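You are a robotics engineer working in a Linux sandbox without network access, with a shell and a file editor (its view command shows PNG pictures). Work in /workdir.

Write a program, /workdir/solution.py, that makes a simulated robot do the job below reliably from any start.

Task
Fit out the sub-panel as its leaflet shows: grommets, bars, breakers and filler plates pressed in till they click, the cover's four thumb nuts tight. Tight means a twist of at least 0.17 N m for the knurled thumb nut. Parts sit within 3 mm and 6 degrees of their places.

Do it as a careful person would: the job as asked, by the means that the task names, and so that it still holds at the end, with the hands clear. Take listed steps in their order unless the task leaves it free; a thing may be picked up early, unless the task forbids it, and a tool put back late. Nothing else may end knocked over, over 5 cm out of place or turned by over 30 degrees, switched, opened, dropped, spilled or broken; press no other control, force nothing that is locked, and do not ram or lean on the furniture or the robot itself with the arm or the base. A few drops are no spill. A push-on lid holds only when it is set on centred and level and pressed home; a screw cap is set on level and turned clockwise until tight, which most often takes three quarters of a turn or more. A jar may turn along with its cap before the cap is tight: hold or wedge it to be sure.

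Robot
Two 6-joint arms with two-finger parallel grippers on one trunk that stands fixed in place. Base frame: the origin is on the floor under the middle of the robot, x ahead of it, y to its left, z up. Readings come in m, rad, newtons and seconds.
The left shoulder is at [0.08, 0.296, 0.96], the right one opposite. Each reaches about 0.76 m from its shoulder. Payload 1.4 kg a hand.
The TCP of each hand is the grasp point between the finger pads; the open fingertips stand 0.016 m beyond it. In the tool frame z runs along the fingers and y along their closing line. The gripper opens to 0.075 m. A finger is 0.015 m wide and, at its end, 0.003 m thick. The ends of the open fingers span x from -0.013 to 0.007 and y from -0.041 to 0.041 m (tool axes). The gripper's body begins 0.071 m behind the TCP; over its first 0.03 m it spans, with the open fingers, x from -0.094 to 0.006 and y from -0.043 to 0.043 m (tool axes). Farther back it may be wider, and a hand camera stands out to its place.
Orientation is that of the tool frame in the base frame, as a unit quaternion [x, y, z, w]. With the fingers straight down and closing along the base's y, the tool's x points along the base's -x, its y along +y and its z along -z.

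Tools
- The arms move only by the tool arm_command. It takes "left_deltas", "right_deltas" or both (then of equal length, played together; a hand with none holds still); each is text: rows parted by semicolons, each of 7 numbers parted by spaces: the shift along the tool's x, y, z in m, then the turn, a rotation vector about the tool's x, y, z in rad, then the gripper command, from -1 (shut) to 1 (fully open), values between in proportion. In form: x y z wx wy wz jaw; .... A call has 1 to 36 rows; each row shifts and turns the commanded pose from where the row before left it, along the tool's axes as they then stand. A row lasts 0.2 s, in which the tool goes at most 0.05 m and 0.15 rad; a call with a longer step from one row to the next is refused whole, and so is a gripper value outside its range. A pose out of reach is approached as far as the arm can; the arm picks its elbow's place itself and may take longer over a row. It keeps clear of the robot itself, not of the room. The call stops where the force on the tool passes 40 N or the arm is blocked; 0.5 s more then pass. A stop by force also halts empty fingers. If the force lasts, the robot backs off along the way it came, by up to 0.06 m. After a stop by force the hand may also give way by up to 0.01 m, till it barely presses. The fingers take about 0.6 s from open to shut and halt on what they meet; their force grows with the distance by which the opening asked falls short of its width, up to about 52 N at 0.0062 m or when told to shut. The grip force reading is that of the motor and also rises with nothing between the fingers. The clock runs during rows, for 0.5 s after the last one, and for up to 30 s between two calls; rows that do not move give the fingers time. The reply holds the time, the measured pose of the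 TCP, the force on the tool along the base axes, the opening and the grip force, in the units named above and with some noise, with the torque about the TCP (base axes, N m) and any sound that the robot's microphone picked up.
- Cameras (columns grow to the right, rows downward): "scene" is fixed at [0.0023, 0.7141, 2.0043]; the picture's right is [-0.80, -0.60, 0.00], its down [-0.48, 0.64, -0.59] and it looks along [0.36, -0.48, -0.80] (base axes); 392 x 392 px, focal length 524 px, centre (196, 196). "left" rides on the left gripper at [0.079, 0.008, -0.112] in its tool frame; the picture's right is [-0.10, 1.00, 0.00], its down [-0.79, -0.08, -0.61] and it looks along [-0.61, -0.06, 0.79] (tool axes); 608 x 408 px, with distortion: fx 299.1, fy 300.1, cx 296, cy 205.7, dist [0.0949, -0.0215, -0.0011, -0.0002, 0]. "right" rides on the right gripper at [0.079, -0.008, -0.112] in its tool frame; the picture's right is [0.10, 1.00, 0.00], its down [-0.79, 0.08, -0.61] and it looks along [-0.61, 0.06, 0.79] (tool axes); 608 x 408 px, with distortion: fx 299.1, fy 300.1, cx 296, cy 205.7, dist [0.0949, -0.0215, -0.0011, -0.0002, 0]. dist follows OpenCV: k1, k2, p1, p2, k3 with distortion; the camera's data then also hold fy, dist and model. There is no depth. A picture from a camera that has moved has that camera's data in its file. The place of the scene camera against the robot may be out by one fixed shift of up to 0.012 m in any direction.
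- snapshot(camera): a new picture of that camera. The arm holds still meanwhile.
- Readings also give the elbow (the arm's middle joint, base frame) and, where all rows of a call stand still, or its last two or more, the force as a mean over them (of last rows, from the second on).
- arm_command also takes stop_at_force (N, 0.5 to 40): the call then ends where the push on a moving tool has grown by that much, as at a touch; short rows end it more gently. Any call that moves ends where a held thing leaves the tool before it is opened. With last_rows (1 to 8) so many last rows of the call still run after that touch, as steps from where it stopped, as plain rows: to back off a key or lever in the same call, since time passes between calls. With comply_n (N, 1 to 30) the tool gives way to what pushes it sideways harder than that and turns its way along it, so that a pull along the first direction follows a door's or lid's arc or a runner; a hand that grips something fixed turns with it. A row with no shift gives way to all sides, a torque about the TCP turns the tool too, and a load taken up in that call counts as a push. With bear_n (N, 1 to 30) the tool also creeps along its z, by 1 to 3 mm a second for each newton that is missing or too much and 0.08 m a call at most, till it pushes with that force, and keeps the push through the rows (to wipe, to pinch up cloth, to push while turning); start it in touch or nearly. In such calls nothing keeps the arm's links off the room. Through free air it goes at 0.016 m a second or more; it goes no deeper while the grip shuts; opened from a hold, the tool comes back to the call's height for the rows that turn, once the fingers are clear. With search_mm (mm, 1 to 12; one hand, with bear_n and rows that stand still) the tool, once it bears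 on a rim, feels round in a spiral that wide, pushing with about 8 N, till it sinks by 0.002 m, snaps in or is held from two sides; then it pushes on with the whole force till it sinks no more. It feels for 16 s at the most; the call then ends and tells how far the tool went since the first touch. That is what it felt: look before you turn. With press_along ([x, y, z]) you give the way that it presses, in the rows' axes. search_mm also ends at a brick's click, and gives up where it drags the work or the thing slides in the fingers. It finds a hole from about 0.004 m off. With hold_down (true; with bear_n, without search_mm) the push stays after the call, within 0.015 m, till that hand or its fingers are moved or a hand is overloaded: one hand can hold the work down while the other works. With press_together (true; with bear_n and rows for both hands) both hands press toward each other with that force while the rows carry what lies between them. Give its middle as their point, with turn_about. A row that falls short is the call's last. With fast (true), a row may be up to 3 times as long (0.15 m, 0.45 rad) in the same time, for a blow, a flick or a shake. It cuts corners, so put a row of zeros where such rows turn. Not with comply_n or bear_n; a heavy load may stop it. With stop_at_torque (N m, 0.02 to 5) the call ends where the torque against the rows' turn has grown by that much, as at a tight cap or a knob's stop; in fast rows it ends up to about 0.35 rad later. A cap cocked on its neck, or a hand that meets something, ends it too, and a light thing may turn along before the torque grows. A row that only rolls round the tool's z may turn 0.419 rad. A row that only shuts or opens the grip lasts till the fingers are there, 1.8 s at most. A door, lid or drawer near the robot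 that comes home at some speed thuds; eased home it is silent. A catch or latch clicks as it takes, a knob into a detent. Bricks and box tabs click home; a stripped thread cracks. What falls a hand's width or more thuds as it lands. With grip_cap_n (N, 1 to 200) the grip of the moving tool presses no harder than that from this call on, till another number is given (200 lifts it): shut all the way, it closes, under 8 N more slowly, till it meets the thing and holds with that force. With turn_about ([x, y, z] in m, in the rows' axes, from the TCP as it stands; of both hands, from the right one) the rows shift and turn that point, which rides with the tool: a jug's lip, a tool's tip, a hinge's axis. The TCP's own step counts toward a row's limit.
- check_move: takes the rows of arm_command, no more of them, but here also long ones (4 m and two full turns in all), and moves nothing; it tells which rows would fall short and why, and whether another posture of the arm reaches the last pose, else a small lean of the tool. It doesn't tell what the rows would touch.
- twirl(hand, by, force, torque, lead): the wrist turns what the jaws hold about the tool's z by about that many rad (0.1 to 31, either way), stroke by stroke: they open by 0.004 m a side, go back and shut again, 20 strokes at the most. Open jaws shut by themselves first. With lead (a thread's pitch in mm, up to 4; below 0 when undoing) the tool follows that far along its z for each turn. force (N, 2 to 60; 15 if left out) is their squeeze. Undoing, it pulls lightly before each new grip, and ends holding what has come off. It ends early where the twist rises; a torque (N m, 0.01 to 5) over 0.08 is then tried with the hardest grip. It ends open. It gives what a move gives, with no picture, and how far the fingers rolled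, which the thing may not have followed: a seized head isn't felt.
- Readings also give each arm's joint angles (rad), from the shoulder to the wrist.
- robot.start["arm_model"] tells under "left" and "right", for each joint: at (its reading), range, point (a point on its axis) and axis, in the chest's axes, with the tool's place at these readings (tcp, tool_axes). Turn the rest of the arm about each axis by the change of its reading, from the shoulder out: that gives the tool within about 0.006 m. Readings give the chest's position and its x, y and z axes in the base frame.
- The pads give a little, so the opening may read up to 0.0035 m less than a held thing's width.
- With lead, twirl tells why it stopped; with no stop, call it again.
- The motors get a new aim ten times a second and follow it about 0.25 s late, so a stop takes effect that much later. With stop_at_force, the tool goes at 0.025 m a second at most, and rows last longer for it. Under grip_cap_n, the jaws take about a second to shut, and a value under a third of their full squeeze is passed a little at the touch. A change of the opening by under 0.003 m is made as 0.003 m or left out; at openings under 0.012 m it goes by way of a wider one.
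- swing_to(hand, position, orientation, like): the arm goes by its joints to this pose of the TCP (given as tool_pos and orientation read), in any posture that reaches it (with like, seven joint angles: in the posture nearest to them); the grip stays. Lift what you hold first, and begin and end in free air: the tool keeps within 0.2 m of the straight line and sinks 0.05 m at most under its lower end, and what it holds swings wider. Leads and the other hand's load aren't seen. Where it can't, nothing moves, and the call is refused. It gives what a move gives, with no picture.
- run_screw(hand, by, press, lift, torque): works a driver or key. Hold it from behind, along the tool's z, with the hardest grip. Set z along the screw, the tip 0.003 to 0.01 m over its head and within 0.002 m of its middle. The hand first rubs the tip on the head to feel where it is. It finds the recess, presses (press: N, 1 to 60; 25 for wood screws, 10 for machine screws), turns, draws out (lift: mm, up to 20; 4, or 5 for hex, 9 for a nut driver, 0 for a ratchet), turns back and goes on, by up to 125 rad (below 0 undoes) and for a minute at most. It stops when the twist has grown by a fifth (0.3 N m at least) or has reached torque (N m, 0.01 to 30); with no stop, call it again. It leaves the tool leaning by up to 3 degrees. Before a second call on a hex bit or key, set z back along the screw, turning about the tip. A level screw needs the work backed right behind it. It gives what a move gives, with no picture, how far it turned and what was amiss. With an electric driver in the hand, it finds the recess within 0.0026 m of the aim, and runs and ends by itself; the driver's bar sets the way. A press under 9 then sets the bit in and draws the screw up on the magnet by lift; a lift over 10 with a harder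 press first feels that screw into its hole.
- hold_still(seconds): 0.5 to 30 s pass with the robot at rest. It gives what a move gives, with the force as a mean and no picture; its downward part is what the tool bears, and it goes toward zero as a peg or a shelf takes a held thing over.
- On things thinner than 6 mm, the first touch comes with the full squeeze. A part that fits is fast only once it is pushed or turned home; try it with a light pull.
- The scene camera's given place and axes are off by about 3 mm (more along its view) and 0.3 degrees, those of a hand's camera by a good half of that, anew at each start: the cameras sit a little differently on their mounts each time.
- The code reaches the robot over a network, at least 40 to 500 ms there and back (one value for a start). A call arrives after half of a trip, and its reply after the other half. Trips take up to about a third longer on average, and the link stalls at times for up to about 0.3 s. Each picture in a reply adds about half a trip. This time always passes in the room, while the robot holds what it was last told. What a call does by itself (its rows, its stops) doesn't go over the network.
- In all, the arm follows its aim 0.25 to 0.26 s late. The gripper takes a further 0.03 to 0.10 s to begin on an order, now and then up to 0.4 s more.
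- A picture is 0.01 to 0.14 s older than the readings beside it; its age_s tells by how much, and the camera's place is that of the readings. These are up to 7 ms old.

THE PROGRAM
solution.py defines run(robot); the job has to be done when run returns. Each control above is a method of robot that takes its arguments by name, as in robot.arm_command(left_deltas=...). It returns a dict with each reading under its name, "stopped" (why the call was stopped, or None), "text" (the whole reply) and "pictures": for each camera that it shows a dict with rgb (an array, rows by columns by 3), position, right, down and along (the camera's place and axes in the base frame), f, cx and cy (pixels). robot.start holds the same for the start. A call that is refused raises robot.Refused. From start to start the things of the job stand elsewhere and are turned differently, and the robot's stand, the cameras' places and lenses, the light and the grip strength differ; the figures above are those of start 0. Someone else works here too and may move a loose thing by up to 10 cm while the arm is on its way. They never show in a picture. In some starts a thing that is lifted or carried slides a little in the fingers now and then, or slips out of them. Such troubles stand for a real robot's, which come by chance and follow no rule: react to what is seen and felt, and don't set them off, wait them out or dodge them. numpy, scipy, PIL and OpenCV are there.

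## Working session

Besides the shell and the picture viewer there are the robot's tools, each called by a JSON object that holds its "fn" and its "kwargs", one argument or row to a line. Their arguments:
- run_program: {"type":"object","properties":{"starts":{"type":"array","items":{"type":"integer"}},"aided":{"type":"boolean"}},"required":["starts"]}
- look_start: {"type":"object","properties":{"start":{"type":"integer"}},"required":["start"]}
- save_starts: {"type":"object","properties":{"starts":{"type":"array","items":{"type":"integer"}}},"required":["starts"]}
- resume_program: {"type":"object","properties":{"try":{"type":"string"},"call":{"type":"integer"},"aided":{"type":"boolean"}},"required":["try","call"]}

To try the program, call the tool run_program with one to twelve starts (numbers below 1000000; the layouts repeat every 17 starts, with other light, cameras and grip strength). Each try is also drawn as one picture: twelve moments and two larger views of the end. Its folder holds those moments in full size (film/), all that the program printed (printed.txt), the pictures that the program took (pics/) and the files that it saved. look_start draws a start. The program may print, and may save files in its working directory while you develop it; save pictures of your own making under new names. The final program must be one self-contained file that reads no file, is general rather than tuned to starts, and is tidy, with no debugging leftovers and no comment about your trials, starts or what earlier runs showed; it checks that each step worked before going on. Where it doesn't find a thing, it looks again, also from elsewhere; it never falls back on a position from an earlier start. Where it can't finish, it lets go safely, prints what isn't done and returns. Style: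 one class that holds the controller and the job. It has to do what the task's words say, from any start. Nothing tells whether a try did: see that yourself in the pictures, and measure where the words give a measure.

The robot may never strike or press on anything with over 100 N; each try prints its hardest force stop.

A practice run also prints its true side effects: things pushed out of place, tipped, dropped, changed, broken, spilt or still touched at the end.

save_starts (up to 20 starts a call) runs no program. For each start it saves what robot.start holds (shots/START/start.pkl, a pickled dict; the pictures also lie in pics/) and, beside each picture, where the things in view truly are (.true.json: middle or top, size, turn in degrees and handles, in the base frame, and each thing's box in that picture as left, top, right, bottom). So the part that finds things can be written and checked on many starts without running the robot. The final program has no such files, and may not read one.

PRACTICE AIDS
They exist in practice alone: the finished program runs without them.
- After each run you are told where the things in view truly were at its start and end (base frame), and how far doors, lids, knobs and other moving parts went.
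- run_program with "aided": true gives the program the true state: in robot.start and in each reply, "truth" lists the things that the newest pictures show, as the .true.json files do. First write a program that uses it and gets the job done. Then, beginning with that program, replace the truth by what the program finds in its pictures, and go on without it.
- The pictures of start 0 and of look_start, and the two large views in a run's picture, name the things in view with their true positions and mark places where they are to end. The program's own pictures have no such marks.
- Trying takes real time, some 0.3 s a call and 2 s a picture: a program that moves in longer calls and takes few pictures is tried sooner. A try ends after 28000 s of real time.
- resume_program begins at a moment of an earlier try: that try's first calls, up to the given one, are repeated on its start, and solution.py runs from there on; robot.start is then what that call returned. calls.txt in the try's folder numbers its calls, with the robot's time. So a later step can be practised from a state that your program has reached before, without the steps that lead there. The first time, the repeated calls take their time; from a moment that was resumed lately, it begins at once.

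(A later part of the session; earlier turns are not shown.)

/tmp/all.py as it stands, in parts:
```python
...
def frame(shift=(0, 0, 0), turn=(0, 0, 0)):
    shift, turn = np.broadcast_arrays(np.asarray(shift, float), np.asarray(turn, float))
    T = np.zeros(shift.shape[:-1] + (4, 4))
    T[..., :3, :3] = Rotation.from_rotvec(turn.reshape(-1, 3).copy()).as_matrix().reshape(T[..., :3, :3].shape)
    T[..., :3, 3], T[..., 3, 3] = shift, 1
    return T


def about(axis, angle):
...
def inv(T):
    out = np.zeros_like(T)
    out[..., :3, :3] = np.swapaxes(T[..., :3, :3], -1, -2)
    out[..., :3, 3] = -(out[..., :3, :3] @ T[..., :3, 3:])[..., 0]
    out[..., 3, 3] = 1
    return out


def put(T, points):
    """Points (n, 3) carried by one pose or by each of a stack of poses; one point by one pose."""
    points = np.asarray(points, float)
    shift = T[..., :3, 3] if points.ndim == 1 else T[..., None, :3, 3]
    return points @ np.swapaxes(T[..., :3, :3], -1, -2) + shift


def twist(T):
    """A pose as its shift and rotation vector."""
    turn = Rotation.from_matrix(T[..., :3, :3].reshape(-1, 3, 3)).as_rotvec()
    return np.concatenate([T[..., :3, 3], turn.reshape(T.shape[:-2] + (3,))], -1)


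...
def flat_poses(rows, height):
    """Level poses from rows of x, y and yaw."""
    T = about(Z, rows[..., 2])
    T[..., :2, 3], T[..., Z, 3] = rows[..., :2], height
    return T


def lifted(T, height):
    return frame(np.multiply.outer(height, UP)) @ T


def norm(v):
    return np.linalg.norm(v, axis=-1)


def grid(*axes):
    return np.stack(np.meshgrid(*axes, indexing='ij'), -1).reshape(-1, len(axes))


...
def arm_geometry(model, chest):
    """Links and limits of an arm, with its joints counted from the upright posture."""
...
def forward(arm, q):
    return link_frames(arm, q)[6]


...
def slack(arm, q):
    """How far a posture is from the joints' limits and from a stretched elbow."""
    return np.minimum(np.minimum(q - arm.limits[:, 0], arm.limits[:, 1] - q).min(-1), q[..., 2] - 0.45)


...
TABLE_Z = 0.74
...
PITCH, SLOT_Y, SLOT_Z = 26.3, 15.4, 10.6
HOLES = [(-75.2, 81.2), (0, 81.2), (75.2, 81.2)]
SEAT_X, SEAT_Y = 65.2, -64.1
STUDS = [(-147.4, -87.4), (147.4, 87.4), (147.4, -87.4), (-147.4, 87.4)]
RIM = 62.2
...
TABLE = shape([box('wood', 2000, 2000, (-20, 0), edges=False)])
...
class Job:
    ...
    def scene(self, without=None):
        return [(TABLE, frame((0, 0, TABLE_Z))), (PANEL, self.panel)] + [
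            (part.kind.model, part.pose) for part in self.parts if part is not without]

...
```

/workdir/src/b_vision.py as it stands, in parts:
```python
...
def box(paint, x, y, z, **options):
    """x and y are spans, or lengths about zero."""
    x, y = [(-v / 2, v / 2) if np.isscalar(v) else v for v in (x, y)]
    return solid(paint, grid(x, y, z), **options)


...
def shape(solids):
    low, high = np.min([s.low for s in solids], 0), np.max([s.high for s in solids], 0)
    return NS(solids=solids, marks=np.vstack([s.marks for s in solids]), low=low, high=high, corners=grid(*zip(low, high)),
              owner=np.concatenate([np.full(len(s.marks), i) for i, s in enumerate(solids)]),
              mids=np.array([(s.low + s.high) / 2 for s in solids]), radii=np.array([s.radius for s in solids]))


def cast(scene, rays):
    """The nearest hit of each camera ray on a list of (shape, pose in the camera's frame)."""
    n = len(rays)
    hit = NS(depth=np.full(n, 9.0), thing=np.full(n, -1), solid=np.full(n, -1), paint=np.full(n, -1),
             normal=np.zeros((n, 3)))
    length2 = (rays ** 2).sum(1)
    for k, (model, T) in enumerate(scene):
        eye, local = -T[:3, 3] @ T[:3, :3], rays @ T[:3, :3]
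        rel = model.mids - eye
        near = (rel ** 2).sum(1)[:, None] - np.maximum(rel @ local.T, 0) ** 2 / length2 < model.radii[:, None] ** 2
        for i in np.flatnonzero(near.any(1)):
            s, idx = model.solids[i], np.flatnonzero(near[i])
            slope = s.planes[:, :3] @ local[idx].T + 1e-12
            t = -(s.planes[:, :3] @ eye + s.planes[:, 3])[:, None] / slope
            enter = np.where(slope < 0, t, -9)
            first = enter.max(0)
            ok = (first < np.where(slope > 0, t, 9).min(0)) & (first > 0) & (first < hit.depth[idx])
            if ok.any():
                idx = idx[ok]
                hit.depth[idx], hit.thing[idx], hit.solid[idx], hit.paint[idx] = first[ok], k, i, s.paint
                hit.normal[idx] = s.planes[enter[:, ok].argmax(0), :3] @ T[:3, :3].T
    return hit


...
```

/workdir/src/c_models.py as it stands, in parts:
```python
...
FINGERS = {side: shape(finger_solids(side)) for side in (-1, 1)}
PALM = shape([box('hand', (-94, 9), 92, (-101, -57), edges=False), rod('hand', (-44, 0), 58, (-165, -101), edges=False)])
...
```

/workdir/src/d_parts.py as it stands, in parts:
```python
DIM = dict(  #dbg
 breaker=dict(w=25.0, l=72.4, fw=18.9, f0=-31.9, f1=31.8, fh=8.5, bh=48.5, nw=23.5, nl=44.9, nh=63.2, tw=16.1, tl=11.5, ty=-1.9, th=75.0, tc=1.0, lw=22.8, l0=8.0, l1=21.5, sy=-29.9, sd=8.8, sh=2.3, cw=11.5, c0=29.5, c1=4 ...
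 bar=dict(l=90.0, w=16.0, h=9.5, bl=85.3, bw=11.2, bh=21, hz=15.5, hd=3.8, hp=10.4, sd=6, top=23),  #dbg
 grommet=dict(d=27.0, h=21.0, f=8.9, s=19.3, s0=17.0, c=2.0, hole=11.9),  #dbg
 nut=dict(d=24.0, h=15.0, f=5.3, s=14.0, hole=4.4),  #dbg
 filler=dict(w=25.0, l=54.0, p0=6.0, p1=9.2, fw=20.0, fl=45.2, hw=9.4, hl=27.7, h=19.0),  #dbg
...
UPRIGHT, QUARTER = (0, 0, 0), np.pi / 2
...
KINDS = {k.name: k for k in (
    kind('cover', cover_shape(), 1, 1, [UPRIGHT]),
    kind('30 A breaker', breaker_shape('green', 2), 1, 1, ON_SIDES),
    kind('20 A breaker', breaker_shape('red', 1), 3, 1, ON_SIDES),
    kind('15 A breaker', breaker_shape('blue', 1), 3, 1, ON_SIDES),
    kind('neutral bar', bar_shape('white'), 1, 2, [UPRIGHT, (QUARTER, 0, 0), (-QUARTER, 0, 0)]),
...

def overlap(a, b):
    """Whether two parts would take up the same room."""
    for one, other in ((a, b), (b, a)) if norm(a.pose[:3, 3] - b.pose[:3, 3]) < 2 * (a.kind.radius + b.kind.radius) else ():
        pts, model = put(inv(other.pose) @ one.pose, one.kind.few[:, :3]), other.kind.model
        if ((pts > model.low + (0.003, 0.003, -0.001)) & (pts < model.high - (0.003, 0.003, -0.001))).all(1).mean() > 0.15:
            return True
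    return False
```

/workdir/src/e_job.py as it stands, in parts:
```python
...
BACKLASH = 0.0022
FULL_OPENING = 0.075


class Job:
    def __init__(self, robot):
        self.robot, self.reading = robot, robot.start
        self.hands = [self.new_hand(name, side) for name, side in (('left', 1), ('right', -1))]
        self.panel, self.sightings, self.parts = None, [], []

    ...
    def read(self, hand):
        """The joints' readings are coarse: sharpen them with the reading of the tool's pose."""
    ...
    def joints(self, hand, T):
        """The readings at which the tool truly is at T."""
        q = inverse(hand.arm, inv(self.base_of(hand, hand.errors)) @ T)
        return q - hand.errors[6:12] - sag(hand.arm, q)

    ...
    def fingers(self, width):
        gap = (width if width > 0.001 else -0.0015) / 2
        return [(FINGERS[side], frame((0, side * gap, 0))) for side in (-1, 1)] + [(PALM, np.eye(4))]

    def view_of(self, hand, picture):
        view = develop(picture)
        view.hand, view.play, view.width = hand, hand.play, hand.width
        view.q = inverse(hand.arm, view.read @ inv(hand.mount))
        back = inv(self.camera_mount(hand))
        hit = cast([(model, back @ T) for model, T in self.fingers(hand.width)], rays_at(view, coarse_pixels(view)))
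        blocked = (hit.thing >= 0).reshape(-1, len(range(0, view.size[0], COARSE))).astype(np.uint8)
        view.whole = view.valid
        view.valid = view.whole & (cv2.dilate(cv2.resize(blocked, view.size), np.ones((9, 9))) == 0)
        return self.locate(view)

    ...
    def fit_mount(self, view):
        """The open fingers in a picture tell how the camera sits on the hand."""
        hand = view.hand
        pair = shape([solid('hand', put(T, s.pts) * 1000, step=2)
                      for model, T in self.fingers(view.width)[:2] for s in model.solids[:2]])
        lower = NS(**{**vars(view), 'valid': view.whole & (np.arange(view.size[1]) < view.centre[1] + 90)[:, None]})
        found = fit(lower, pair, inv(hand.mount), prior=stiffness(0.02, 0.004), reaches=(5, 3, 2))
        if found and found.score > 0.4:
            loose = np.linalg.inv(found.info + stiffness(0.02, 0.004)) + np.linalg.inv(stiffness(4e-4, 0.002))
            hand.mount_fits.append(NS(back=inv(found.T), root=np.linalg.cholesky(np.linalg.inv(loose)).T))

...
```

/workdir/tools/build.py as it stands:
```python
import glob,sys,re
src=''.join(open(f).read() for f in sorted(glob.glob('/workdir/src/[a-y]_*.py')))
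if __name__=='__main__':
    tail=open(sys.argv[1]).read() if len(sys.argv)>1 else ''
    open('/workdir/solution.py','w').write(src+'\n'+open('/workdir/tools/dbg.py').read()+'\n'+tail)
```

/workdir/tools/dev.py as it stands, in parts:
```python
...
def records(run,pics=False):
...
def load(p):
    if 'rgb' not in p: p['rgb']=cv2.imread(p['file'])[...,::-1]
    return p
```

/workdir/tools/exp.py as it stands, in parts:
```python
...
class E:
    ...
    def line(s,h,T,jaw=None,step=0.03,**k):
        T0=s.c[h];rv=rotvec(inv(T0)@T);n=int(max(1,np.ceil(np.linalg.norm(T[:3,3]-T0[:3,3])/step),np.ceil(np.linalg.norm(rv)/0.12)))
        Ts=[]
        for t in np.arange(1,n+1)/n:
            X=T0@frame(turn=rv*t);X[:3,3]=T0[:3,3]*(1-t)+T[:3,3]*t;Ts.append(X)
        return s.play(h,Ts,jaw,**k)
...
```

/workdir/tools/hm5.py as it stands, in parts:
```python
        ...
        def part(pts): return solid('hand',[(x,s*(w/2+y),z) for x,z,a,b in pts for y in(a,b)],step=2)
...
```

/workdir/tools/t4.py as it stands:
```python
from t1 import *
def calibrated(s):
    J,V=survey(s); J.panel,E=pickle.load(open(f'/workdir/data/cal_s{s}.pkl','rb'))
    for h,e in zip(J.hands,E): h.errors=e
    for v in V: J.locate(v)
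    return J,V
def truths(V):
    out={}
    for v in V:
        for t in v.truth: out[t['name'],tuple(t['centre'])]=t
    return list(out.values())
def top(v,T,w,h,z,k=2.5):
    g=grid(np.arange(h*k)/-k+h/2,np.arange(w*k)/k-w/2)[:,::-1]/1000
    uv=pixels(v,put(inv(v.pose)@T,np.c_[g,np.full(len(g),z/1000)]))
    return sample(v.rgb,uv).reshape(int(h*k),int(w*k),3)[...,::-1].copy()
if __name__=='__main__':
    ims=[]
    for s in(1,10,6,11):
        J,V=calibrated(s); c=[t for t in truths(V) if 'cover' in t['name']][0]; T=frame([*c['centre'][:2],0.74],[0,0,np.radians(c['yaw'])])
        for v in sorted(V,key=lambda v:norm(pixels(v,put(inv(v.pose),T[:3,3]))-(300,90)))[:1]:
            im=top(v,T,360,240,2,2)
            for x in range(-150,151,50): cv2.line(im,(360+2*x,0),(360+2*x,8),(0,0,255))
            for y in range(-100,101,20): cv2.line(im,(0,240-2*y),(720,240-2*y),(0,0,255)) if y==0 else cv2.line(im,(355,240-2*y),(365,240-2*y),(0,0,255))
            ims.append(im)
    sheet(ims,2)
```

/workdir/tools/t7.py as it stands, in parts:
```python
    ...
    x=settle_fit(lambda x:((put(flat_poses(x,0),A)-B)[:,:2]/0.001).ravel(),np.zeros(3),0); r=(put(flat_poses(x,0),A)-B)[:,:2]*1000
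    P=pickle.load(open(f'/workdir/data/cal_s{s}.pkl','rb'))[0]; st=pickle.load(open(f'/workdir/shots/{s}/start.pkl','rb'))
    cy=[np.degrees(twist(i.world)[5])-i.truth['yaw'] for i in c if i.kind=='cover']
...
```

```bash
cd /workdir/tools; cat > /tmp/a.py <<'EOF'
import sys; sys.path.insert(0,'/workdir/tools')
from dev import *
np.set_printoptions(precision=1)
o=pickle.load(open('/workdir/runs/014_start0/out.pkl','rb'))
R=records('014_start0'); arm=arm_geometry(R[0][2]['arm_model']['right'],np.array([0,0,.96]))
n=len(o)//2
for j in (2,4):
    r=[x for x in o[:n] if x[0]==0 and x[1]==j]; a0,q0=r[0][2:]
    for x in r[:18]: print(j,(x[2]-a0)[j].round(3)*1e3,(x[3]-q0)*1e3, twist(inv(forward(arm,x[3]))@forward(arm,x[2]))*1e3)
EOF
python3 /tmp/a.py
```

```text
2 0.0 [0. 0. 0. 0. 0. 0.] [ -4.   -0.9  -7.2   0.7 -18.8   2.3]
2 2.0 [-0.1 -0.2 -0.2 -0.1  0.  -0. ] [ -3.2  -0.9  -6.7   0.6 -16.4   2.3]
2 4.0 [-0.7 -1.8  2.1 -1.4 -1.5 -0.2] [ -2.6  -0.8  -6.1   1.8 -13.7   1.9]
2 6.0 [ 0.5 -6.6  9.5 -3.7  0.2  0. ] [ -2.8  -1.2  -5.2   0.7 -12.    2.8]
2 8.0 [ 0.3 -6.5  9.5 -3.7  0.2 -0. ] [ -2.1  -1.1  -4.9   0.6 -10.1   2.7]
2 10.0 [-0.4 -7.1 10.8 -2.1 -1.7  0. ] [ -2.1  -1.   -4.4   2.2 -10.3   2. ]
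2 12.0 [-0.5 -6.9 11.  -2.  -1.7 -0. ] [-1.6 -1.  -4.2  2.1 -9.   2. ]
2 14.0 [-0.3 -8.2 17.8 -6.1 -1.8  0. ] [-2.  -1.1 -4.7  2.3 -8.4  2.1]
2 16.0 [ -0.3 -11.5  28.8 -10.4  -1.6  -0. ] [-3.3 -1.  -5.1  2.1 -9.7  2.1]
2 18.0 [ -1.1 -10.4  27.7  -4.1  -1.3   0.1] [ -3.9  -0.6  -4.7   1.5 -14.    1.3]
2 20.0 [ -1.1 -10.7  28.   -5.5  -1.3   0.1] [ -3.   -0.6  -4.4   1.4 -10.7   1.3]
2 22.0 [ -1.1 -10.7  28.   -5.5  -1.3   0.1] [-2.3 -0.6 -4.   1.4 -8.7  1.3]
2 20.0 [ -1.2 -10.7  27.9  -5.6  -1.3   0.1] [ -2.9  -0.6  -4.3   1.4 -10.4   1.2]
2 18.0 [ -1.1 -11.8  23.7  -3.4  -1.5   0.2] [-2.4 -0.6 -3.4  1.5 -9.3  1.2]
2 16.0 [ -1.1 -12.   23.5  -3.4  -1.5   0.2] [ -3.   -0.6  -3.7   1.5 -11.    1.2]
2 14.0 [ -1.8 -12.3  11.6  -2.2  -1.8   0.1] [ 0.2 -0.4 -1.6  1.6 -2.   0.8]
2 12.0 [ -0.5 -11.9  14.   -4.1  -1.6  -0.1] [-1.  -1.  -2.7  2.  -4.8  2.1]
2 10.0 [  0.1 -11.4  12.4  -1.8  -1.8   0. ] [-1.8 -1.3 -2.9  2.5 -8.1  2.4]
4 0.0 [0. 0. 0. 0. 0. 0.] [-2.2 -0.8 -2.   5.3 -9.   0.5]
4 4.0 [ 0.4 -0.  -0.  -0.1  1.9  0.3] [-2.2 -1.3 -2.   7.5 -8.8  0.6]
4 8.0 [ 1.  -0.1 -0.3  0.6  5.6  2.1] [-2.2 -1.8 -1.9  8.2 -9.1 -0.6]
4 12.0 [-0.6 -0.1 -0.1 -0.   5.4  1.9] [-2.2 -1.7 -1.9 11.6 -8.7 -1.8]
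4 16.0 [ 2.2 -0.2 -0.6 -0.6 18.9  1.9] [-1.9 -1.5 -1.9  3.5 -7.6  0.6]
4 20.0 [ 0.  -0.4 -0.2 -2.  18.9  1.9] [-1.6 -1.1 -1.9  6.4 -6.4 -1.2]
4 24.0 [ 0.2 -0.3 -0.1 -1.9 18.8  1.9] [-1.7 -1.9 -1.9 10.5 -6.6 -1.1]
4 28.0 [ 1.6 -0.3 -0.6 -2.7 31.2  1.9] [-1.3 -1.2 -1.9  2.9 -5.3  0.3]
4 32.0 [-0.  -0.3  2.8 -6.  31.   2. ] [-1.7 -1.1 -2.6  6.3 -5.5 -1.3]
4 36.0 [-0.6 -0.2  2.9 -6.  31.2  1.9] [-1.7 -1.4 -2.7  9.8 -5.6 -1.7]
4 40.0 [ 1.7 -1.1 -0.4  0.6 37.   0.3] [-2.  -2.2 -1.4  9.1 -8.   2. ]
4 44.0 [-1.2 -0.2 -2.1  0.  36.7  0. ] [-1.5 -1.5 -1.5 12.  -6.7 -0.2]
4 40.0 [-0.2 -0.1 -2.1 -0.  37.   0.1] [-1.5 -1.3 -1.6  8.2 -6.7  0.6]
4 36.0 [ 0.1 -0.2 -2.1 -0.  36.9  0.1] [-1.4 -0.8 -1.5  4.4 -6.6  0.8]
4 32.0 [-0.2 -0.9  0.1 -1.9 35.   0.2] [-1.6 -0.3 -1.7  2.2 -6.2  0.5]
4 28.0 [ 0.3 -0.5 -0.7 -0.6 34.9  0.2] [-1.7  0.1 -1.7 -1.5 -7.2  0.7]
4 24.0 [ 2.2 -0.6 -0.9 -0.7 35.   0.2] [-1.6 -0.1 -1.6 -4.6 -6.7  2.4]
4 20.0 [ 2.  -1.5 -0.1 -1.8 29.9  0. ] [-1.4 -0.2 -1.4 -3.6 -5.5  2.4]
```

```bash
cd /workdir
python3 - <<'EOF'
import re
p='/workdir/src/b_vision.py'; s=open(p).read()
s=s.replace('''def cast(scene, rays):''','''def shell(solids, spacing):
    """Points all over the surface of some solids."""
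    pts = [s.pts for s in solids]
    for corners in np.vstack([s.faces for s in solids]):
        n = int(np.ceil(2 * norm(corners - np.roll(corners, 1, 0)).max() / spacing))
        share = grid(np.arange(n + 1), np.arange(n + 1)) / n
        pts.append(corners[0] + share[share.sum(1) <= 1] @ (corners[1:] - corners[0]))
    pts = np.vstack(pts)
    return pts[np.unique(np.round(pts / spacing), axis=0, return_index=True)[1]]


def gaps(things, pts, far=0.02):
    """How far each point is from the nearest of a list of (shape, pose); below zero inside one."""
    flat = pts.reshape(-1, 3)
    out, low, high = np.full(len(flat), far), flat.min(0, initial=9) - far, flat.max(0, initial=-9) + far
    for model, T in things:
        corners = put(T, model.corners)
        if (corners.min(0) < high).all() and (corners.max(0) > low).all():
            local = put(inv(T), flat)
            near = np.flatnonzero(((local > model.low - far) & (local < model.high + far)).all(1))
            local = local[near].T
            out[near] = np.min([out[near]] + [(s.planes[:, :3] @ local + s.planes[:, 3:]).max(0)
                                              for s in model.solids if s.high[Z] - s.low[Z] > 2e-4], 0)
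    return out.reshape(pts.shape[:-1])


def cast(scene, rays):''')
open(p,'w').write(s)
p='/workdir/src/c_models.py'; s=open(p).read()
s=s.rstrip()+'''

# The hand as an obstacle and as points to keep clear; the farther from the fingertips, the more room a point needs.
WRIST = shape(PALM.solids + [box('hand', (-80, -8), 80, (-200, -150)), box('hand', (68, 104), 52, (-144, -106)),
                             box('hand', (-20, 80), 30, (-150, -118))])
PAD = np.array([0, 0, 0.010])
FINGER_POINTS = np.vstack([shell(FINGERS[1].solids[:1], 0.004), shell(FINGERS[1].solids[1:], 0.012)])
HAND_POINTS = np.vstack([FINGER_POINTS, FINGER_POINTS * (1, -1, 1), shell(WRIST.solids, 0.022)])
HAND_SPREAD = np.outer(np.repeat([0.5, -0.5, 0], [len(FINGER_POINTS)] * 2 + [len(HAND_POINTS) - 2 * len(FINGER_POINTS)]), (0, 1, 0))
HAND_DOUBT = 0.045 * np.maximum(norm(HAND_POINTS - PAD) - 0.015, 0)


def hand_shapes(width, T=np.eye(4), body=WRIST):
    gap = (width if width > 0.001 else -0.0015) / 2
    return [(FINGERS[side], T @ frame((0, side * gap, 0))) for side in (-1, 1)] + [(body, T)]


def hand_room(things, tools, widths):
    """The room between a list of (shape, pose) and the hand, at each of its poses and openings."""
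    pts = put(tools, HAND_POINTS + np.multiply.outer(widths, HAND_SPREAD))
    return (gaps(things, pts) - HAND_DOUBT).min(-1)
'''
open(p,'w').write(s)
p='/workdir/src/e_job.py'; s=open(p).read()
s=re.sub(r"    def fingers\(self, width\):.*?\n\n","",s,flags=re.S,count=1)
s=s.replace("cast([(model, back @ T) for model, T in self.fingers(hand.width)], rays_at","cast(hand_shapes(hand.width, back, PALM), rays_at").replace("self.fingers(view.width)[:2]","hand_shapes(view.width)[:2]")
open(p,'w').write(s)
EOF
cd tools; python3 -c "
from dev import *
print(len(HAND_POINTS),len(FINGER_POINTS))
for s in range(17):
    pan,E=pickle.load(open(f'/workdir/data/cal_s{s}.pkl','rb')); P=pickle.load(open(f'/workdir/data/parts_s{s}.pkl','rb'))
    pts=np.array([put(T,KINDS[n].middle) for n,T in P]); c=[T for n,T in P if n=='cover']
    print(s,pan[:2,3].round(3),len(P),'x %.2f..%.2f y %.2f..%.2f'%(pts[:,0].min(),pts[:,0].max(),pts[:,1].min(),pts[:,1].max()),'cover',[(T[:2,3].round(2),int(np.degrees(twist(T)[5]))) for T in c])
"
```

```text
722 264
0 [ 0.561 -0.088] 17 x 0.37..0.73 y -0.45..0.43 cover [(array([ 0.52, -0.45]), -26)]
1 [ 0.575 -0.089] 18 x 0.35..0.71 y -0.47..0.40 cover [(array([ 0.54, -0.47]), 166)]
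2 [ 0.47 -0.13] 17 x 0.29..0.60 y -0.50..0.39 cover [(array([ 0.44, -0.5 ]), -1)]
3 [ 0.478 -0.176] 9 x 0.26..0.46 y -0.53..0.32 cover []
4 [ 0.526 -0.028] 19 x 0.32..0.64 y -0.38..0.46 cover [(array([ 0.5 , -0.38]), -172)]
5 [ 0.517 -0.138] 15 x 0.29..0.65 y -0.33..0.34 cover []
6 [ 0.432 -0.025] 19 x 0.21..0.53 y -0.35..0.49 cover [(array([ 0.38, -0.35]), 14)]
7 [ 0.502 -0.072] 19 x 0.30..0.64 y -0.45..0.41 cover [(array([ 0.46, -0.45]), 128)]
8 [ 0.471 -0.026] 19 x 0.27..0.60 y -0.41..0.47 cover [(array([ 0.43, -0.41]), 172)]
9 [ 0.521 -0.03 ] 18 x 0.30..0.65 y -0.38..0.46 cover [(array([ 0.5 , -0.38]), 178)]
10 [ 0.469 -0.031] 19 x 0.27..0.61 y -0.44..0.48 cover [(array([ 0.44, -0.44]), -10)]
11 [0.465 0.014] 19 x 0.27..0.62 y -0.34..0.51 cover [(array([ 0.41, -0.34]), 0)]
12 [ 0.475 -0.125] 16 x 0.27..0.60 y -0.50..0.37 cover [(array([ 0.41, -0.5 ]), 73)]
13 [ 0.476 -0.081] 19 x 0.26..0.62 y -0.44..0.41 cover [(array([ 0.43, -0.44]), 90)]
14 [ 0.362 -0.134] 14 x 0.18..0.48 y -0.52..0.36 cover [(array([ 0.33, -0.52]), -162)]
15 [0.423 0.02 ] 18 x 0.23..0.54 y -0.39..0.51 cover [(array([ 0.38, -0.39]), -6)]
16 [0.415 0.026] 19 x 0.18..0.54 y -0.31..0.51 cover [(array([ 0.41, -0.31]), 0)]
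```

```bash
cd /workdir; python3 - <<'EOF'
p='/workdir/src/d_parts.py'; s=open(p).read()
s=s.replace('''def overlap(a, b):''','''@lru_cache
def grips_of(name):
    """The tool's poses on a kind of part. A site is a pad's place, the closing axis, the width there and its worth;
    a part is seated only by the first site, where the pads are raised till the fingertips clear what is below."""
    kind = KINDS[name]
    g = NS(**DIM[{'plate': 'filler'}.get(name.split()[-1], name.split()[-1])])
    if name.endswith('breaker'):
        more = (kind.model.high - kind.model.low)[X] * 1000 - g.w
        sites = [((0, g.ty, 69), X, g.tw + more, 1), ((more / 4, 0, 56), Y, g.nl, 1), ((-more / 4, 0, 56), Y, g.nl, 1),
                 ((0, 0, 36), X, g.w + more, 1), ((more / 4, g.ty, 70), Y, g.tl, 0.7), ((-more / 4, g.ty, 70), Y, g.tl, 0.7)]
        sites += [((x, y, height / 2), Z, height, worth) for x in {more / 2, -more / 2}
                  for y, height, worth in ((28, g.bh, 0.9), (16, g.nh, 0.9), (-16, g.nh, 0.9))]
    elif name.endswith('bar'):
        sites = [((0, 0, 15), Y, g.bw, 1), ((25, 0, 15), Y, g.bw, 0.8)]
        sites += [((x, y, g.top / 2), Z, g.top, 1 - x / 150) for x in (0, 21, 33) for y in (-2, 2)]
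    elif name == 'cover':
        sites = [((x, (g.h0 + g.h1) / 2, 11), Y, g.h1 - g.h0, 1 - abs(x) / 50) for x in (0, -20, 20)]
    elif name == 'filler plate':
        sites = [((0, 0, 16), X, g.hw, 1), ((0, 0, 8), X, g.w, 0.7)]
    else:
        sites = [((0, 0, (g.f + g.h) / 2 + 1), Y, g.d, 1)]
    rows = []
    for i, (at, axis, width, worth) in enumerate(sites):
        if any(site == sites[i] for site in sites[:i]):
            continue
        closing = {X: about(Z, QUARTER), Y: np.eye(4), Z: about(X, QUARTER)}[axis]
        angles = grid(np.radians(np.arange(0, 360, 15 if i else 5)), (0, np.pi) if kind.turns == 1 or i else (0,))
        turns = closing @ about(Y, angles[:, 0]) @ about(Z, angles[:, 1]) @ frame(-PAD)
        tools = lifted(frame(np.array(at) / 1000) @ turns, np.arange(1 if axis == Z else 5)[:, None] / 1000)
        clear = np.all([gaps([(kind.model, np.eye(4))], put(tools, HAND_POINTS + (width + more) / 1000 * HAND_SPREAD)).min(-1) > 0.0013
                        for more in (4, 10)], 0)
        rows += [(tools[clear[:, k].argmax(), k], width / 1000, worth, i == 0 and turns[k, Z, Z] < -0.45)
                 for k in np.flatnonzero(clear.any(0))]
    return NS(**dict(zip(('tool', 'width', 'worth', 'seats'), map(np.array, zip(*rows)))))


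def subset(grips, which):
    return NS(**{key: value[which] for key, value in vars(grips).items()})


def spins(kind):
    """The turns that leave a part looking the same."""
    return about(Z, np.linspace(0, 2 * np.pi, kind.turns or 36, endpoint=False))


def task(name, place, *at):
    return NS(kind=KINDS[name], place=place, seat=frame(np.array(at) / 1000))


def slot(number):
    return (number - 5.5) * PITCH, SLOT_Y


LEAFLET = [*(task('grommet', f'hole {i + 1}', *at, -8.9) for i, at in enumerate(HOLES)),
           task('neutral bar', 'the white seat', -SEAT_X, SEAT_Y, 2), task('ground bar', 'the green seat', SEAT_X, SEAT_Y, 2),
           task('30 A breaker', 'slots 1 and 2', *slot(1.5), SLOT_Z),
           *(task('20 A breaker', f'slot {n}', *slot(n), SLOT_Z) for n in (3, 5, 6)),
           *(task('15 A breaker', f'slot {n}', *slot(n), SLOT_Z) for n in (4, 7, 8)),
           task('cover', 'the studs', 0, 0, RIM),
           *(task('thumb nut', f'stud {i + 1}', *at, RIM + 1.5) for i, at in enumerate(STUDS)),
           *(task('filler plate', f'slot {n}', *slot(n), RIM - 4.5) for n in (9, 10))]


def overlap(a, b):''')
open(p,'w').write(s)
EOF
cat > src/h_plan.py <<'EOF'

    # ------------------------------------------------------------ planning how to hold a part

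    def other(self, hand):
        return self.hands[hand is self.hands[0]]

    def obstacles(self, without=None):
        return [(TABLE, frame((0, 0, TABLE_Z - 0.002)))] + self.scene(without)[1:] + self.bounds

    def ease(self, hand, poses, grips, things=None, spare=0.01):
        """From 0 to 1 for each pose of a part and each grip: how well the hand gets there from above."""
        tools = poses[:, None] @ grips.tool
        score = np.min([slack(hand.arm, self.joints(hand, lifted(tools, h))) for h in (0, 0.05)], 0)
        score = np.sqrt((score / 0.35).clip(0, 1))
        if things is not None:
            score *= (0.6 - 0.4 * tools[..., Z, Z]) * (tools[..., Z, Z] < -0.4)
            i, k = np.nonzero(score)
            room = hand_room(things, tools[i, k], np.minimum(grips.width[k] + spare, FULL_OPENING))
            score[i, k] *= ((room - 0.001) / 0.005).clip(0, 1)
        return score

    def stages(self, part):
        """Free places on the table where a part can be stood to be taken anew, each with its yaws."""
        things, kind = self.scene(part)[1:], part.kind
        spots = np.c_[grid(np.arange(0.2, 0.75, 0.02), np.arange(-0.55, 0.55, 0.02)), [TABLE_Z + 0.005]]
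        inside = -(spots[:, :2] @ self.area[:, :2].T + self.area[:, 2]).max(1)
        free = np.minimum(gaps(things, spots, 0.15), 3 * inside)
        places = []
        while len(places) < 10 and free.max() > 0.012 + (kind.model.high - kind.model.low)[:2].min() / 2:
            spot = spots[free.argmax()]
            free[norm(spots - spot) < 0.08] = 0
            poses = flat_poses(grid([spot[X]], [spot[Y]], np.radians(np.arange(0, 360, 15))), TABLE_Z)
            corners = put(poses, kind.model.corners)[..., :2]
            fits = (corners @ self.area[:, :2].T + self.area[:, 2]).max((1, 2)) < 0.02
            poses = poses[fits & (gaps(things, put(poses, kind.few[:, :3])).min(1) > 0.012)]
            places += [poses] * (len(poses) > 0)
        return places

    def meetings(self, hand, grips):
        """How well a hand can hold a part by each grip at each of the poses for handing over."""
        tools = MEETINGS[:, None] @ grips.tool
        high = put(tools, WRIST.corners)[..., Z].min(-1) > TABLE_Z + 0.13
        return self.ease(hand, MEETINGS, grips) * high * (tools[..., Y, Z] * hand.side < 0.1)

    @staticmethod
    def apart(first, second):
        """From 0 to 1 for each pair of grips: how much room two hands on one part leave each other."""
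        room = np.zeros((len(first.tool), len(second.tool)))
        for i, (tool, width) in enumerate(zip(first.tool, first.width)):
            k = np.flatnonzero(second.tool[:, :3, Z] @ tool[:3, Z] < 0.3)
            things = hand_shapes(width, tool)[:2] + hand_shapes(width + 0.012, tool)
            room[i, k] = hand_room(things, second.tool[k], np.minimum(second.width[k] + 0.012, FULL_OPENING))
        return ((room - 0.002) / 0.006).clip(0, 1)

    def prospects(self, hand, part, grips, task, depth, memo):
        """For each grip: how well the part gets from there to its seat with so many changes of grip, and the next step."""
        things, full = self.obstacles(part), grips_of(part.kind.name)
        seats = self.panel @ task.seat @ spins(part.kind)
        score = np.zeros((len(seats), len(grips.tool)))
        score[:, grips.seats] = self.ease(hand, seats, subset(grips, grips.seats), things, 0.006)
        value, steps = score.max(0), [NS(how='seat', pose=seats[i]) for i in score.argmax(0)]
        if not depth:
            return value, steps
        onward = {}
        for each in self.hands:
            if (each.name, depth) not in memo:
                memo[each.name, depth] = self.prospects(each, part, full, task, depth - 1, memo)[0] * full.worth
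            useful = np.argsort(-memo[each.name, depth])[:min(80, np.count_nonzero(memo[each.name, depth]))]
            onward[each.name] = subset(full, useful), memo[each.name, depth][useful]

        def offer(scores, step):
            for k in np.flatnonzero(scores > value):
                value[k], steps[k] = scores[k], step(k)

        takes, worth = onward[self.other(hand).name]
        if part.kind.radius > 0.035 and len(worth):
            mine, its = self.meetings(hand, grips), self.meetings(self.other(hand), takes)
            both = np.array([(column[:, None] * its).max(0) for column in mine.T])
            pairs = 0.6 * both * self.apart(grips, takes) * worth
            offer(pairs.max(1), lambda k: NS(how='hand over', grip=subset(takes, pairs[k].argmax()),
                                             pose=MEETINGS[(mine[:, k] * its[:, pairs[k].argmax()]).argmax()]))
        if 'stages' not in memo:
            memo['stages'] = self.stages(part)
        for poses in memo['stages'] if value.max() < 0.4 else ():
            after = np.max([(self.ease(each, poses, onward[each.name][0], things) * onward[each.name][1]).max(1, initial=0)
                            for each in self.hands], 0)
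            if after.any():
                best = np.argsort(-after)[:np.count_nonzero(after)]
                poses, after = (poses[best], after[best, None]) if part.kind.turns else (poses, after.max())
                score = 0.5 * self.ease(hand, poses, grips, things) * after
                offer(score.max(0), lambda k: NS(how='stand', pose=poses[score[:, k].argmax()]))
        return value, steps

    def best_pick(self, part, task, depth):
        """The hand and grip to take a part with, and how well the whole way to its seat promises to go."""
        grips, poses, best, memo = grips_of(part.kind.name), part.pose @ spins(part.kind), NS(value=0), {}
        for hand in self.hands:
            score = self.ease(hand, poses, grips, self.obstacles(part)) * grips.worth
            able = np.flatnonzero(score.any(0))
            if len(able):
                value, steps = self.prospects(hand, part, subset(grips, able), task, depth, memo)
                value *= score.max(0)[able]
                k = value.argmax()
                if value[k] > best.value:
                    best = NS(value=value[k], hand=hand, part=part, grip=subset(grips, able[k]), step=steps[k],
                              pick=score.max(0)[able[k]],  #dbg
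                              pose=poses[score[:, able[k]].argmax()])
        return best
EOF
python3 - <<'EOF'
p='/workdir/src/e_job.py'; s=open(p).read()
s=s.replace("FULL_OPENING = 0.075\n","""FULL_OPENING = 0.075
MEETINGS = frame((0.4, 0, 0.97), Rotation.random(900, random_state=0).as_rotvec())
""").replace("self.panel, self.sightings, self.parts = None, [], []","self.panel, self.sightings, self.parts, self.bounds, self.area = None, [], [], [], None")
open(p,'w').write(s)
EOF
cat tools/t1.py | head -20
cat > tools/p1.py <<'EOF'
from t4 import *
def loaded(s):
    J=Job(NS(start=pickle.load(open(f'/workdir/shots/{s}/start.pkl','rb')))); J.panel,E=pickle.load(open(f'/workdir/data/cal_s{s}.pkl','rb'))
    for h,e in zip(J.hands,E): h.errors=e
    J.parts=[NS(kind=KINDS[n],pose=T) for n,T in pickle.load(open(f'/workdir/data/parts_s{s}.pkl','rb'))]
    J.area=ConvexHull(np.vstack([put(T,m.corners)[:,:2] for m,T in J.scene()[1:]])).equations
    return J
if __name__=='__main__':
  for n in KINDS: t=time.time(); g=grips_of(n); print(n,len(g.tool),g.seats.sum(),'%.1f'%(time.time()-t),end='; ')
  print()
  for s in eval(sys.argv[1]):
    J=loaded(s); done=[]; line=[]; t=time.time()
    for tk in LEAFLET:
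        c=[p for p in J.parts if p.kind is tk.kind and not any(p is d for d in done)]
        if not c: J.parts.append(NS(kind=tk.kind,pose=J.panel@tk.seat)); done.append(J.parts[-1]); line.append('--'); continue
        for depth in range(3):
            b=max([J.best_pick(p,tk,depth) for p in c],key=lambda b:b.value)
            if b.value>0.3*0.4**depth: break
        p=b.part if b.value else c[0]
        line.append('%s:%s'%(tk.kind.name[:3].strip(),'%s%d%s%02d'%(b.hand.name[0],depth,b.step.how[:3][-1],b.value*99) if b.value else 'FAIL(%.2f)'%max(J.ease(h,p.pose@spins(p.kind),grips_of(p.kind.name),J.obstacles(p)).max() for h in J.hands for p in c)))
        p.pose=J.panel@tk.seat; done.append(p)
    print(s,'%.0fs'%(time.time()-t),*line,flush=True)
EOF
cd tools; export OMP_NUM_THREADS=1 OPENBLAS_NUM_THREADS=1; timeout 500 python3 -u p1.py '[6,4]'
```

```text
from dev import *
def survey(s):
    st,log,mv=pickle.load(open(f'/workdir/data/s{s}/log.pkl','rb')); J=Job(NS(start=st)); V=[]
    for h in J.hands:
        v=J.view_of(h,st['pictures'][h.name]); J.fit_mount(v)
    for r in log:
        if r['cam']=='scene': continue
        J.reading=r['last']; h=J.hands[r['cam']=='right']; J.read(h); v=J.view_of(h,r['pictures'][h.name]); v.truth=r['truth']; V.append(v)
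    return J,V
if __name__=='__main__':
  print(len(PANEL_DOTS))
  for s in range(int(sys.argv[1]),17,2):
    t=time.time(); J,V=survey(s); out=''
    for v in V:
        f=J.spot_panel(v)
        out+=' %d'%(f.score*100) if f else ' -'
        if f:
            if J.panel is None: J.panel=v.pose@f.T
            J.sight_panel(v,f); v.f_=f
    if J.panel is None: print(s,'none'); continue
cover 84 40 0.3; 30 A breaker 238 48 0.6; 20 A breaker 178 48 0.4; 15 A breaker 178 48 0.3; neutral bar 326 19 0.2; ground bar 326 19 0.2; filler plate 78 24 0.1; grommet 72 25 0.1; thumb nut 72 25 0.1; Traceback (most recent call last):
  File "/workdir/tools/p1.py", line 17, in <module>
    b=max([J.best_pick(p,tk,depth) for p in c],key=lambda b:b.value)
           ~~~~~~~~~~~^^^^^^^^^^^^
  File "/tmp/all.py", line 1094, in best_pick
    value, steps = self.prospects(hand, part, subset(grips, able), task, depth, memo)
                   ~~~~~~~~~~~~~~^^^^^^^^^^^^^^^^^^^^^^^^^^^^^^^^^^^^^^^^^^^^^^^^^^^^
  File "/tmp/all.py", line 1076, in prospects
    memo['stages'] = self.stages(part)
                     ~~~~~~~~~~~^^^^^^
  File "/tmp/all.py", line 1018, in stages
    spots = np.c_[grid(np.arange(0.2, 0.75, 0.02), np.arange(-0.55, 0.55, 0.02)), [TABLE_Z + 0.005]]
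            ~~~~~^^^^^^^^^^^^^^^^^^^^^^^^^^^^^^^^^^^^^^^^^^^^^^^^^^^^^^^^^^^^^^^^^^^^^^^^^^^^^^^^^^^
    res = self.concatenate(tuple(objs), axis=axis)
ValueError: all the input array dimensions except for the concatenation axis must match exactly, but along dimension 0, the array at index 0 has size 1540 and the array at index 1 has size 1
```

```bash
cd /workdir; sed -i 's/spots = np.c_\[grid(np.arange(0.2, 0.75, 0.02), np.arange(-0.55, 0.55, 0.02)), \[TABLE_Z + 0.005\]\]/spots = grid(np.arange(0.2, 0.75, 0.02), np.arange(-0.55, 0.55, 0.02), [TABLE_Z + 0.005])/' src/h_plan.py; cd tools; export OMP_NUM_THREADS=1 OPENBLAS_NUM_THREADS=1; (timeout 560 python3 -u p1.py '[6,4,0,7]' > /tmp/o1 2>&1 &  timeout 560 python3 -u p1.py '[1,13,16,2]' > /tmp/o2 2>&1; wait); tail -n +2 /tmp/o1 /tmp/o2
```

```text
==> /tmp/o1 <==
6 67s gro:FAIL(1.00) gro:FAIL(1.00) gro:FAIL(1.00) neu:l1n41 gro:l1n41 30:l1n38 20:l1a24 20:r1a37 20:l2n07 15:l1a24 15:r2n11 15:l2n05 cov:r2n17 thu:l0a99 thu:r0a72 thu:r0a99 thu:l0a55 fil:l0a47 fil:l0a37
4 74s gro:FAIL(1.00) gro:FAIL(1.00) gro:FAIL(1.00) neu:l1n19 gro:l1n41 30:l2n33 20:l1a20 20:l0a84 20:l2a09 15:l2a07 15:l2n04 15:l2n04 cov:r0a82 thu:l0a99 thu:r0a40 thu:r0a99 thu:l0a33 fil:FAIL(1.00) fil:FAIL(1.00)
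0 63s gro:FAIL(1.00) gro:FAIL(1.00) -- neu:l1n36 -- 30:l0a81 20:l2a09 20:l1n21 20:l2n03 15:r2a11 15:l2n03 15:FAIL(0.00) cov:r2n05 thu:l0a80 thu:r0a33 thu:r0a74 thu:l1a23 fil:r1a24 fil:l1a22
7 63s gro:FAIL(1.00) gro:FAIL(1.00) gro:FAIL(1.00) neu:l0a85 gro:l1n34 30:l1n35 20:l2n09 20:l2a04 20:FAIL(0.00) 15:l1a15 15:l2n05 15:l2n05 cov:r0a89 thu:l0a99 thu:r0a50 thu:r0a99 thu:l0a33 fil:l1a20 fil:l1a16

==> /tmp/o2 <==
1 22s gro:FAIL(1.00) gro:FAIL(0.95) -- neu:l1n33 gro:l1n36 30:l1n34 20:l2n02 20:FAIL(0.00) 20:FAIL(0.00) 15:l2n03 15:FAIL(0.00) 15:FAIL(0.00) cov:r0a74 thu:l0a69 thu:r1a29 thu:r0a99 thu:l1a18 fil:r0a55 fil:l1a22
13 71s gro:FAIL(1.00) gro:FAIL(1.00) gro:FAIL(1.00) neu:l1n21 gro:l1n41 30:l1n35 20:l2a08 20:l1a23 20:FAIL(0.00) 15:l1a20 15:l2n02 15:l2n00 cov:r0a92 thu:l0a99 thu:r0a65 thu:r0a99 thu:l0a45 fil:l1a27 fil:l1a24
16 117s gro:FAIL(1.00) gro:FAIL(0.95) gro:FAIL(0.95) neu:l1n34 gro:l1n36 30:l2n35 20:l1a24 20:l1a24 20:l2n08 15:l2n11 15:l2n08 15:l2n07 cov:r2n17 thu:l0a99 thu:r0a77 thu:r0a99 thu:l0a96 fil:l0a55 fil:l0a34
2 49s gro:FAIL(1.00) gro:FAIL(1.00) gro:FAIL(1.00) neu:r1n33 gro:l1n41 30:l1n39 20:l1a15 20:l1a27 -- 15:r1a20 15:l2a11 15:l2n04 cov:r0a58 thu:l0a98 thu:r0a69 thu:r0a96 -- fil:l1a27 fil:l1a26
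```

```bash
cd /workdir/tools; cat > /tmp/a.py <<'EOF'
import sys; sys.path.insert(0,'/workdir/tools')
from p1 import *
np.set_printoptions(precision=1)
J=loaded(4); J.parts=[]
for tk in LEAFLET:
    g=grips_of(tk.kind.name); g=subset(g,g.seats); seats=J.panel@tk.seat@spins(tk.kind); out=[]
    if tk.place in('hole 1','hole 2','slot 3','slot 4','slot 8','slot 10','the green seat','stud 2'):
        tools=seats[:,None]@g.tool; lean=np.round(np.degrees(np.arccos(-tools[...,2,2].clip(-1,1)))).astype(int)
        sl=np.max([slack(h.arm,J.joints(h,tools)) for h in J.hands],0)
        room=hand_room(J.obstacles(),tools,np.broadcast_to(g.width+0.006,lean.shape))*1000
        print(tk.kind.name,tk.place,*['%d:%.1f/%.2f'%(l,room[(lean==l)&(sl>0)].max(initial=-99),sl[lean==l].max()) for l in np.unique(lean)])
    J.parts.append(NS(kind=tk.kind,pose=J.panel@tk.seat))
EOF
python3 /tmp/a.py
```

```text
grommet hole 1 0:-99.0/-0.22 5:-99.0/-0.22 10:-99.0/-0.22 15:-99.0/-0.16 20:-99.0/-0.15 25:-5.3/0.01 30:-0.6/0.29 35:-0.8/0.55 40:-1.0/0.73 45:-1.2/0.88 50:-2.1/1.01 55:-1.7/1.10 60:-11.4/1.09
grommet hole 2 0:-99.0/-0.22 5:-99.0/-0.22 10:-99.0/-0.22 15:-99.0/-0.22 20:-99.0/-0.19 25:-99.0/-0.19 30:-1.2/0.14 35:-0.8/0.46 40:-1.0/0.67 45:-1.2/0.83 50:-6.4/0.96 55:-12.8/1.07 60:-11.4/1.07
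ground bar the green seat 0:5.0/0.51 5:5.4/0.59 10:4.9/0.66 15:5.5/0.73 20:5.0/0.80 25:5.7/0.86 30:5.4/0.88 35:5.0/0.86 40:1.8/0.85 45:-10.7/0.34 50:-8.5/0.35
20 A breaker slot 3 0:-99.0/-0.22 5:-99.0/-0.22 10:-99.0/-0.22 15:-99.0/-0.22 20:1.8/0.15 25:1.5/0.44 30:2.2/0.64 35:1.9/0.80 40:1.7/0.94 45:1.6/1.07 50:1.5/1.11 55:1.5/1.06 60:1.6/1.01
15 A breaker slot 4 0:-99.0/-0.22 5:-99.0/-0.22 10:-99.0/-0.22 15:-99.0/-0.22 20:-99.0/-0.22 25:1.5/0.25 30:2.2/0.49 35:1.9/0.68 40:1.7/0.83 45:1.6/0.96 50:1.5/1.08 55:1.5/1.03 60:1.6/0.98
15 A breaker slot 8 0:-99.0/-0.22 5:-99.0/-0.22 10:-99.0/-0.22 15:2.3/0.26 20:1.8/0.52 25:1.5/0.71 30:2.2/0.87 35:1.9/1.02 40:1.7/1.14 45:1.6/1.18 50:1.5/1.14 55:1.5/1.10 60:1.6/1.06
thumb nut stud 2 0:-99.0/-0.22 5:-99.0/-0.22 10:-99.0/-0.09 15:4.8/0.08 20:4.5/0.10 25:4.2/0.33 30:4.0/0.59 35:3.8/0.78 40:3.7/0.94 45:3.6/1.08 50:3.6/1.20 55:2.9/1.29 60:2.9/1.16
filler plate slot 10 0:-99.0/-0.22 5:-99.0/-0.22 10:3.9/0.24 15:3.9/0.51 20:3.9/0.71 25:3.9/0.88 30:3.9/1.02 35:3.9/1.16 40:3.9/1.28 45:3.9/1.22 50:3.9/1.12 55:3.9/1.02 60:3.9/0.94
```

```bash
cd /workdir; python3 - <<'EOF'
p='/workdir/src/h_plan.py'; s=open(p).read()
s=s.replace("""        return [(TABLE, frame((0, 0, TABLE_Z - 0.002)))] + self.scene(without)[1:] + self.bounds""","""        return self.scene(without) + self.bounds""")
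s=s.replace("hand_room(things, tools[i, k], np.min","hand_room(things, lifted(tools[i, k], 0.003), np.min").replace("((room - 0.001) / 0.005).clip(0, 1)","((room - 0.0015) / 0.004).clip(0, 1)")
open(p,'w').write(s)
p='/workdir/src/d_parts.py'; s=open(p).read()
s=s.replace("sites = [((0, 0, (g.f + g.h) / 2 + 1), Y, g.d, 1)]","sites = [((0, 0, g.h - 3), Y, g.d, 1)]")
open(p,'w').write(s)
EOF
cd tools; export OMP_NUM_THREADS=1 OPENBLAS_NUM_THREADS=1; (timeout 570 python3 -u p1.py '[6,4,0,7,8,9,10,11]' > /tmp/o1 2>&1 &  timeout 570 python3 -u p1.py '[1,13,16,2,15,12,14,5]' > /tmp/o2 2>&1; wait); tail -qn +2 /tmp/o1 /tmp/o2 | sed 's/[a-z0-9]*://g'
```

```text
6 21s l0a57 l0a57 l0a48 l1n45 l1n45 l1n43 l0a71 r1a37 l2n22 l0a71 r1n35 l2n21 r2n17 l0a99 r0a96 r0a99 l0a85 l0a53 l0a49
4 16s l0a57 r0a55 l1a28 l1n35 l1n45 l2n33 l0a66 l0a84 l1a30 l1a24 l1n14 l1n14 r0a91 l0a98 r0a88 r0a99 l0a85 FAIL(1.00) FAIL(1.00)
0 13s r1a20 r0a49 -- l1n43 -- l0a81 l0a57 l1n21 l2n14 r0a60 l2a09 FAIL(0.00) r2n05 l0a96 r0a85 r0a96 l0a77 r0a59 l1a29
7 15s r0a57 r0a57 r0a51 l0a97 l1n43 l1n35 l1n31 l2a02 FAIL(0.00) l0a63 l1n16 l1n14 r0a96 l0a99 r0a91 r0a99 l0a85 l1a25 l1a21
8 14s l0a57 r0a57 r0a30 l0a97 l1n39 l1n37 l1a35 l1n48 l1n16 l0a70 l1n17 l1n14 r0a96 l0a99 r0a94 r0a99 l0a85 l1a23 l1a27
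9 8s l0a57 l1a28 -- l1n45 l1n42 l1a35 l0a66 l1n34 FAIL(0.00) l0a65 l1a22 FAIL(0.00) r0a91 l0a99 r0a88 r0a99 l0a85 r0a62 l1a24
10 13s l0a57 r0a57 r0a57 l1n43 l1a38 l1n38 l1n23 l1a24 l1n14 l0a70 l1a16 FAIL(0.00) r2n17 l0a99 r0a94 r0a99 l0a91 l0a47 l0a40
11 12s l0a57 l0a57 l0a55 l1n35 l1n44 l1a38 l0a71 l0a94 l1a20 l0a70 l1n33 l1a29 r2n17 l0a99 r0a94 l0a90 r1a32 r0a56 l0a53
1 9s r1a17 r1a26 -- l1n43 l1n43 l1n34 l2n11 FAIL(0.00) FAIL(0.00) l1a18 FAIL(0.00) FAIL(0.00) r0a81 l0a96 r0a81 r0a98 l0a58 r0a60 l1a29
13 21s l0a57 r0a57 l1a28 l1n24 l1n45 l1n35 l1a26 l1a27 FAIL(0.00) l0a66 l2n18 l2n14 r0a97 l0a99 r0a94 r0a99 l0a88 l1a30 l1a36
16 29s l0a57 l0a57 l0a57 l1n45 l1n43 l2n35 l0a71 l1a26 l2n26 l1n36 l1a16 l2n25 r2n17 l0a99 r0a96 r0a99 l0a98 l0a60 l0a54
2 8s r0a57 r0a57 r0a57 r1n41 l1n45 l1n39 l0a63 l1a32 -- r0a70 l0a33 l1n13 r0a58 l0a98 r0a96 r0a98 -- l1a30 l1a40
15 20s r0a57 l0a57 -- l0a99 l1n42 l0a98 l0a71 l0a96 l1n34 l1n34 l2n18 l2n17 r2n17 l0a99 r0a94 l0a94 l0a59 l0a58 l0a31
12 15s r0a57 -- -- r1n44 l1n42 l1n40 l0a63 l1n18 r2n17 l1n31 l1a25 l1n16 r0a97 l0a99 r0a94 r0a99 l0a88 l1a29 --
14 10s l0a57 l0a57 r0a53 l1n43 -- l1a38 r1n18 -- -- l1n16 -- -- r0a99 l0a99 r0a90 l0a63 l0a94 r0a64 r0a78
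5 17s r0a57 r0a57 l1a28 -- -- l1a31 l1n14 l2n01 FAIL(0.00) l1n16 l2n08 r2n01 -- l0a97 r0a91 r0a99 r1a19 r0a62 --
```

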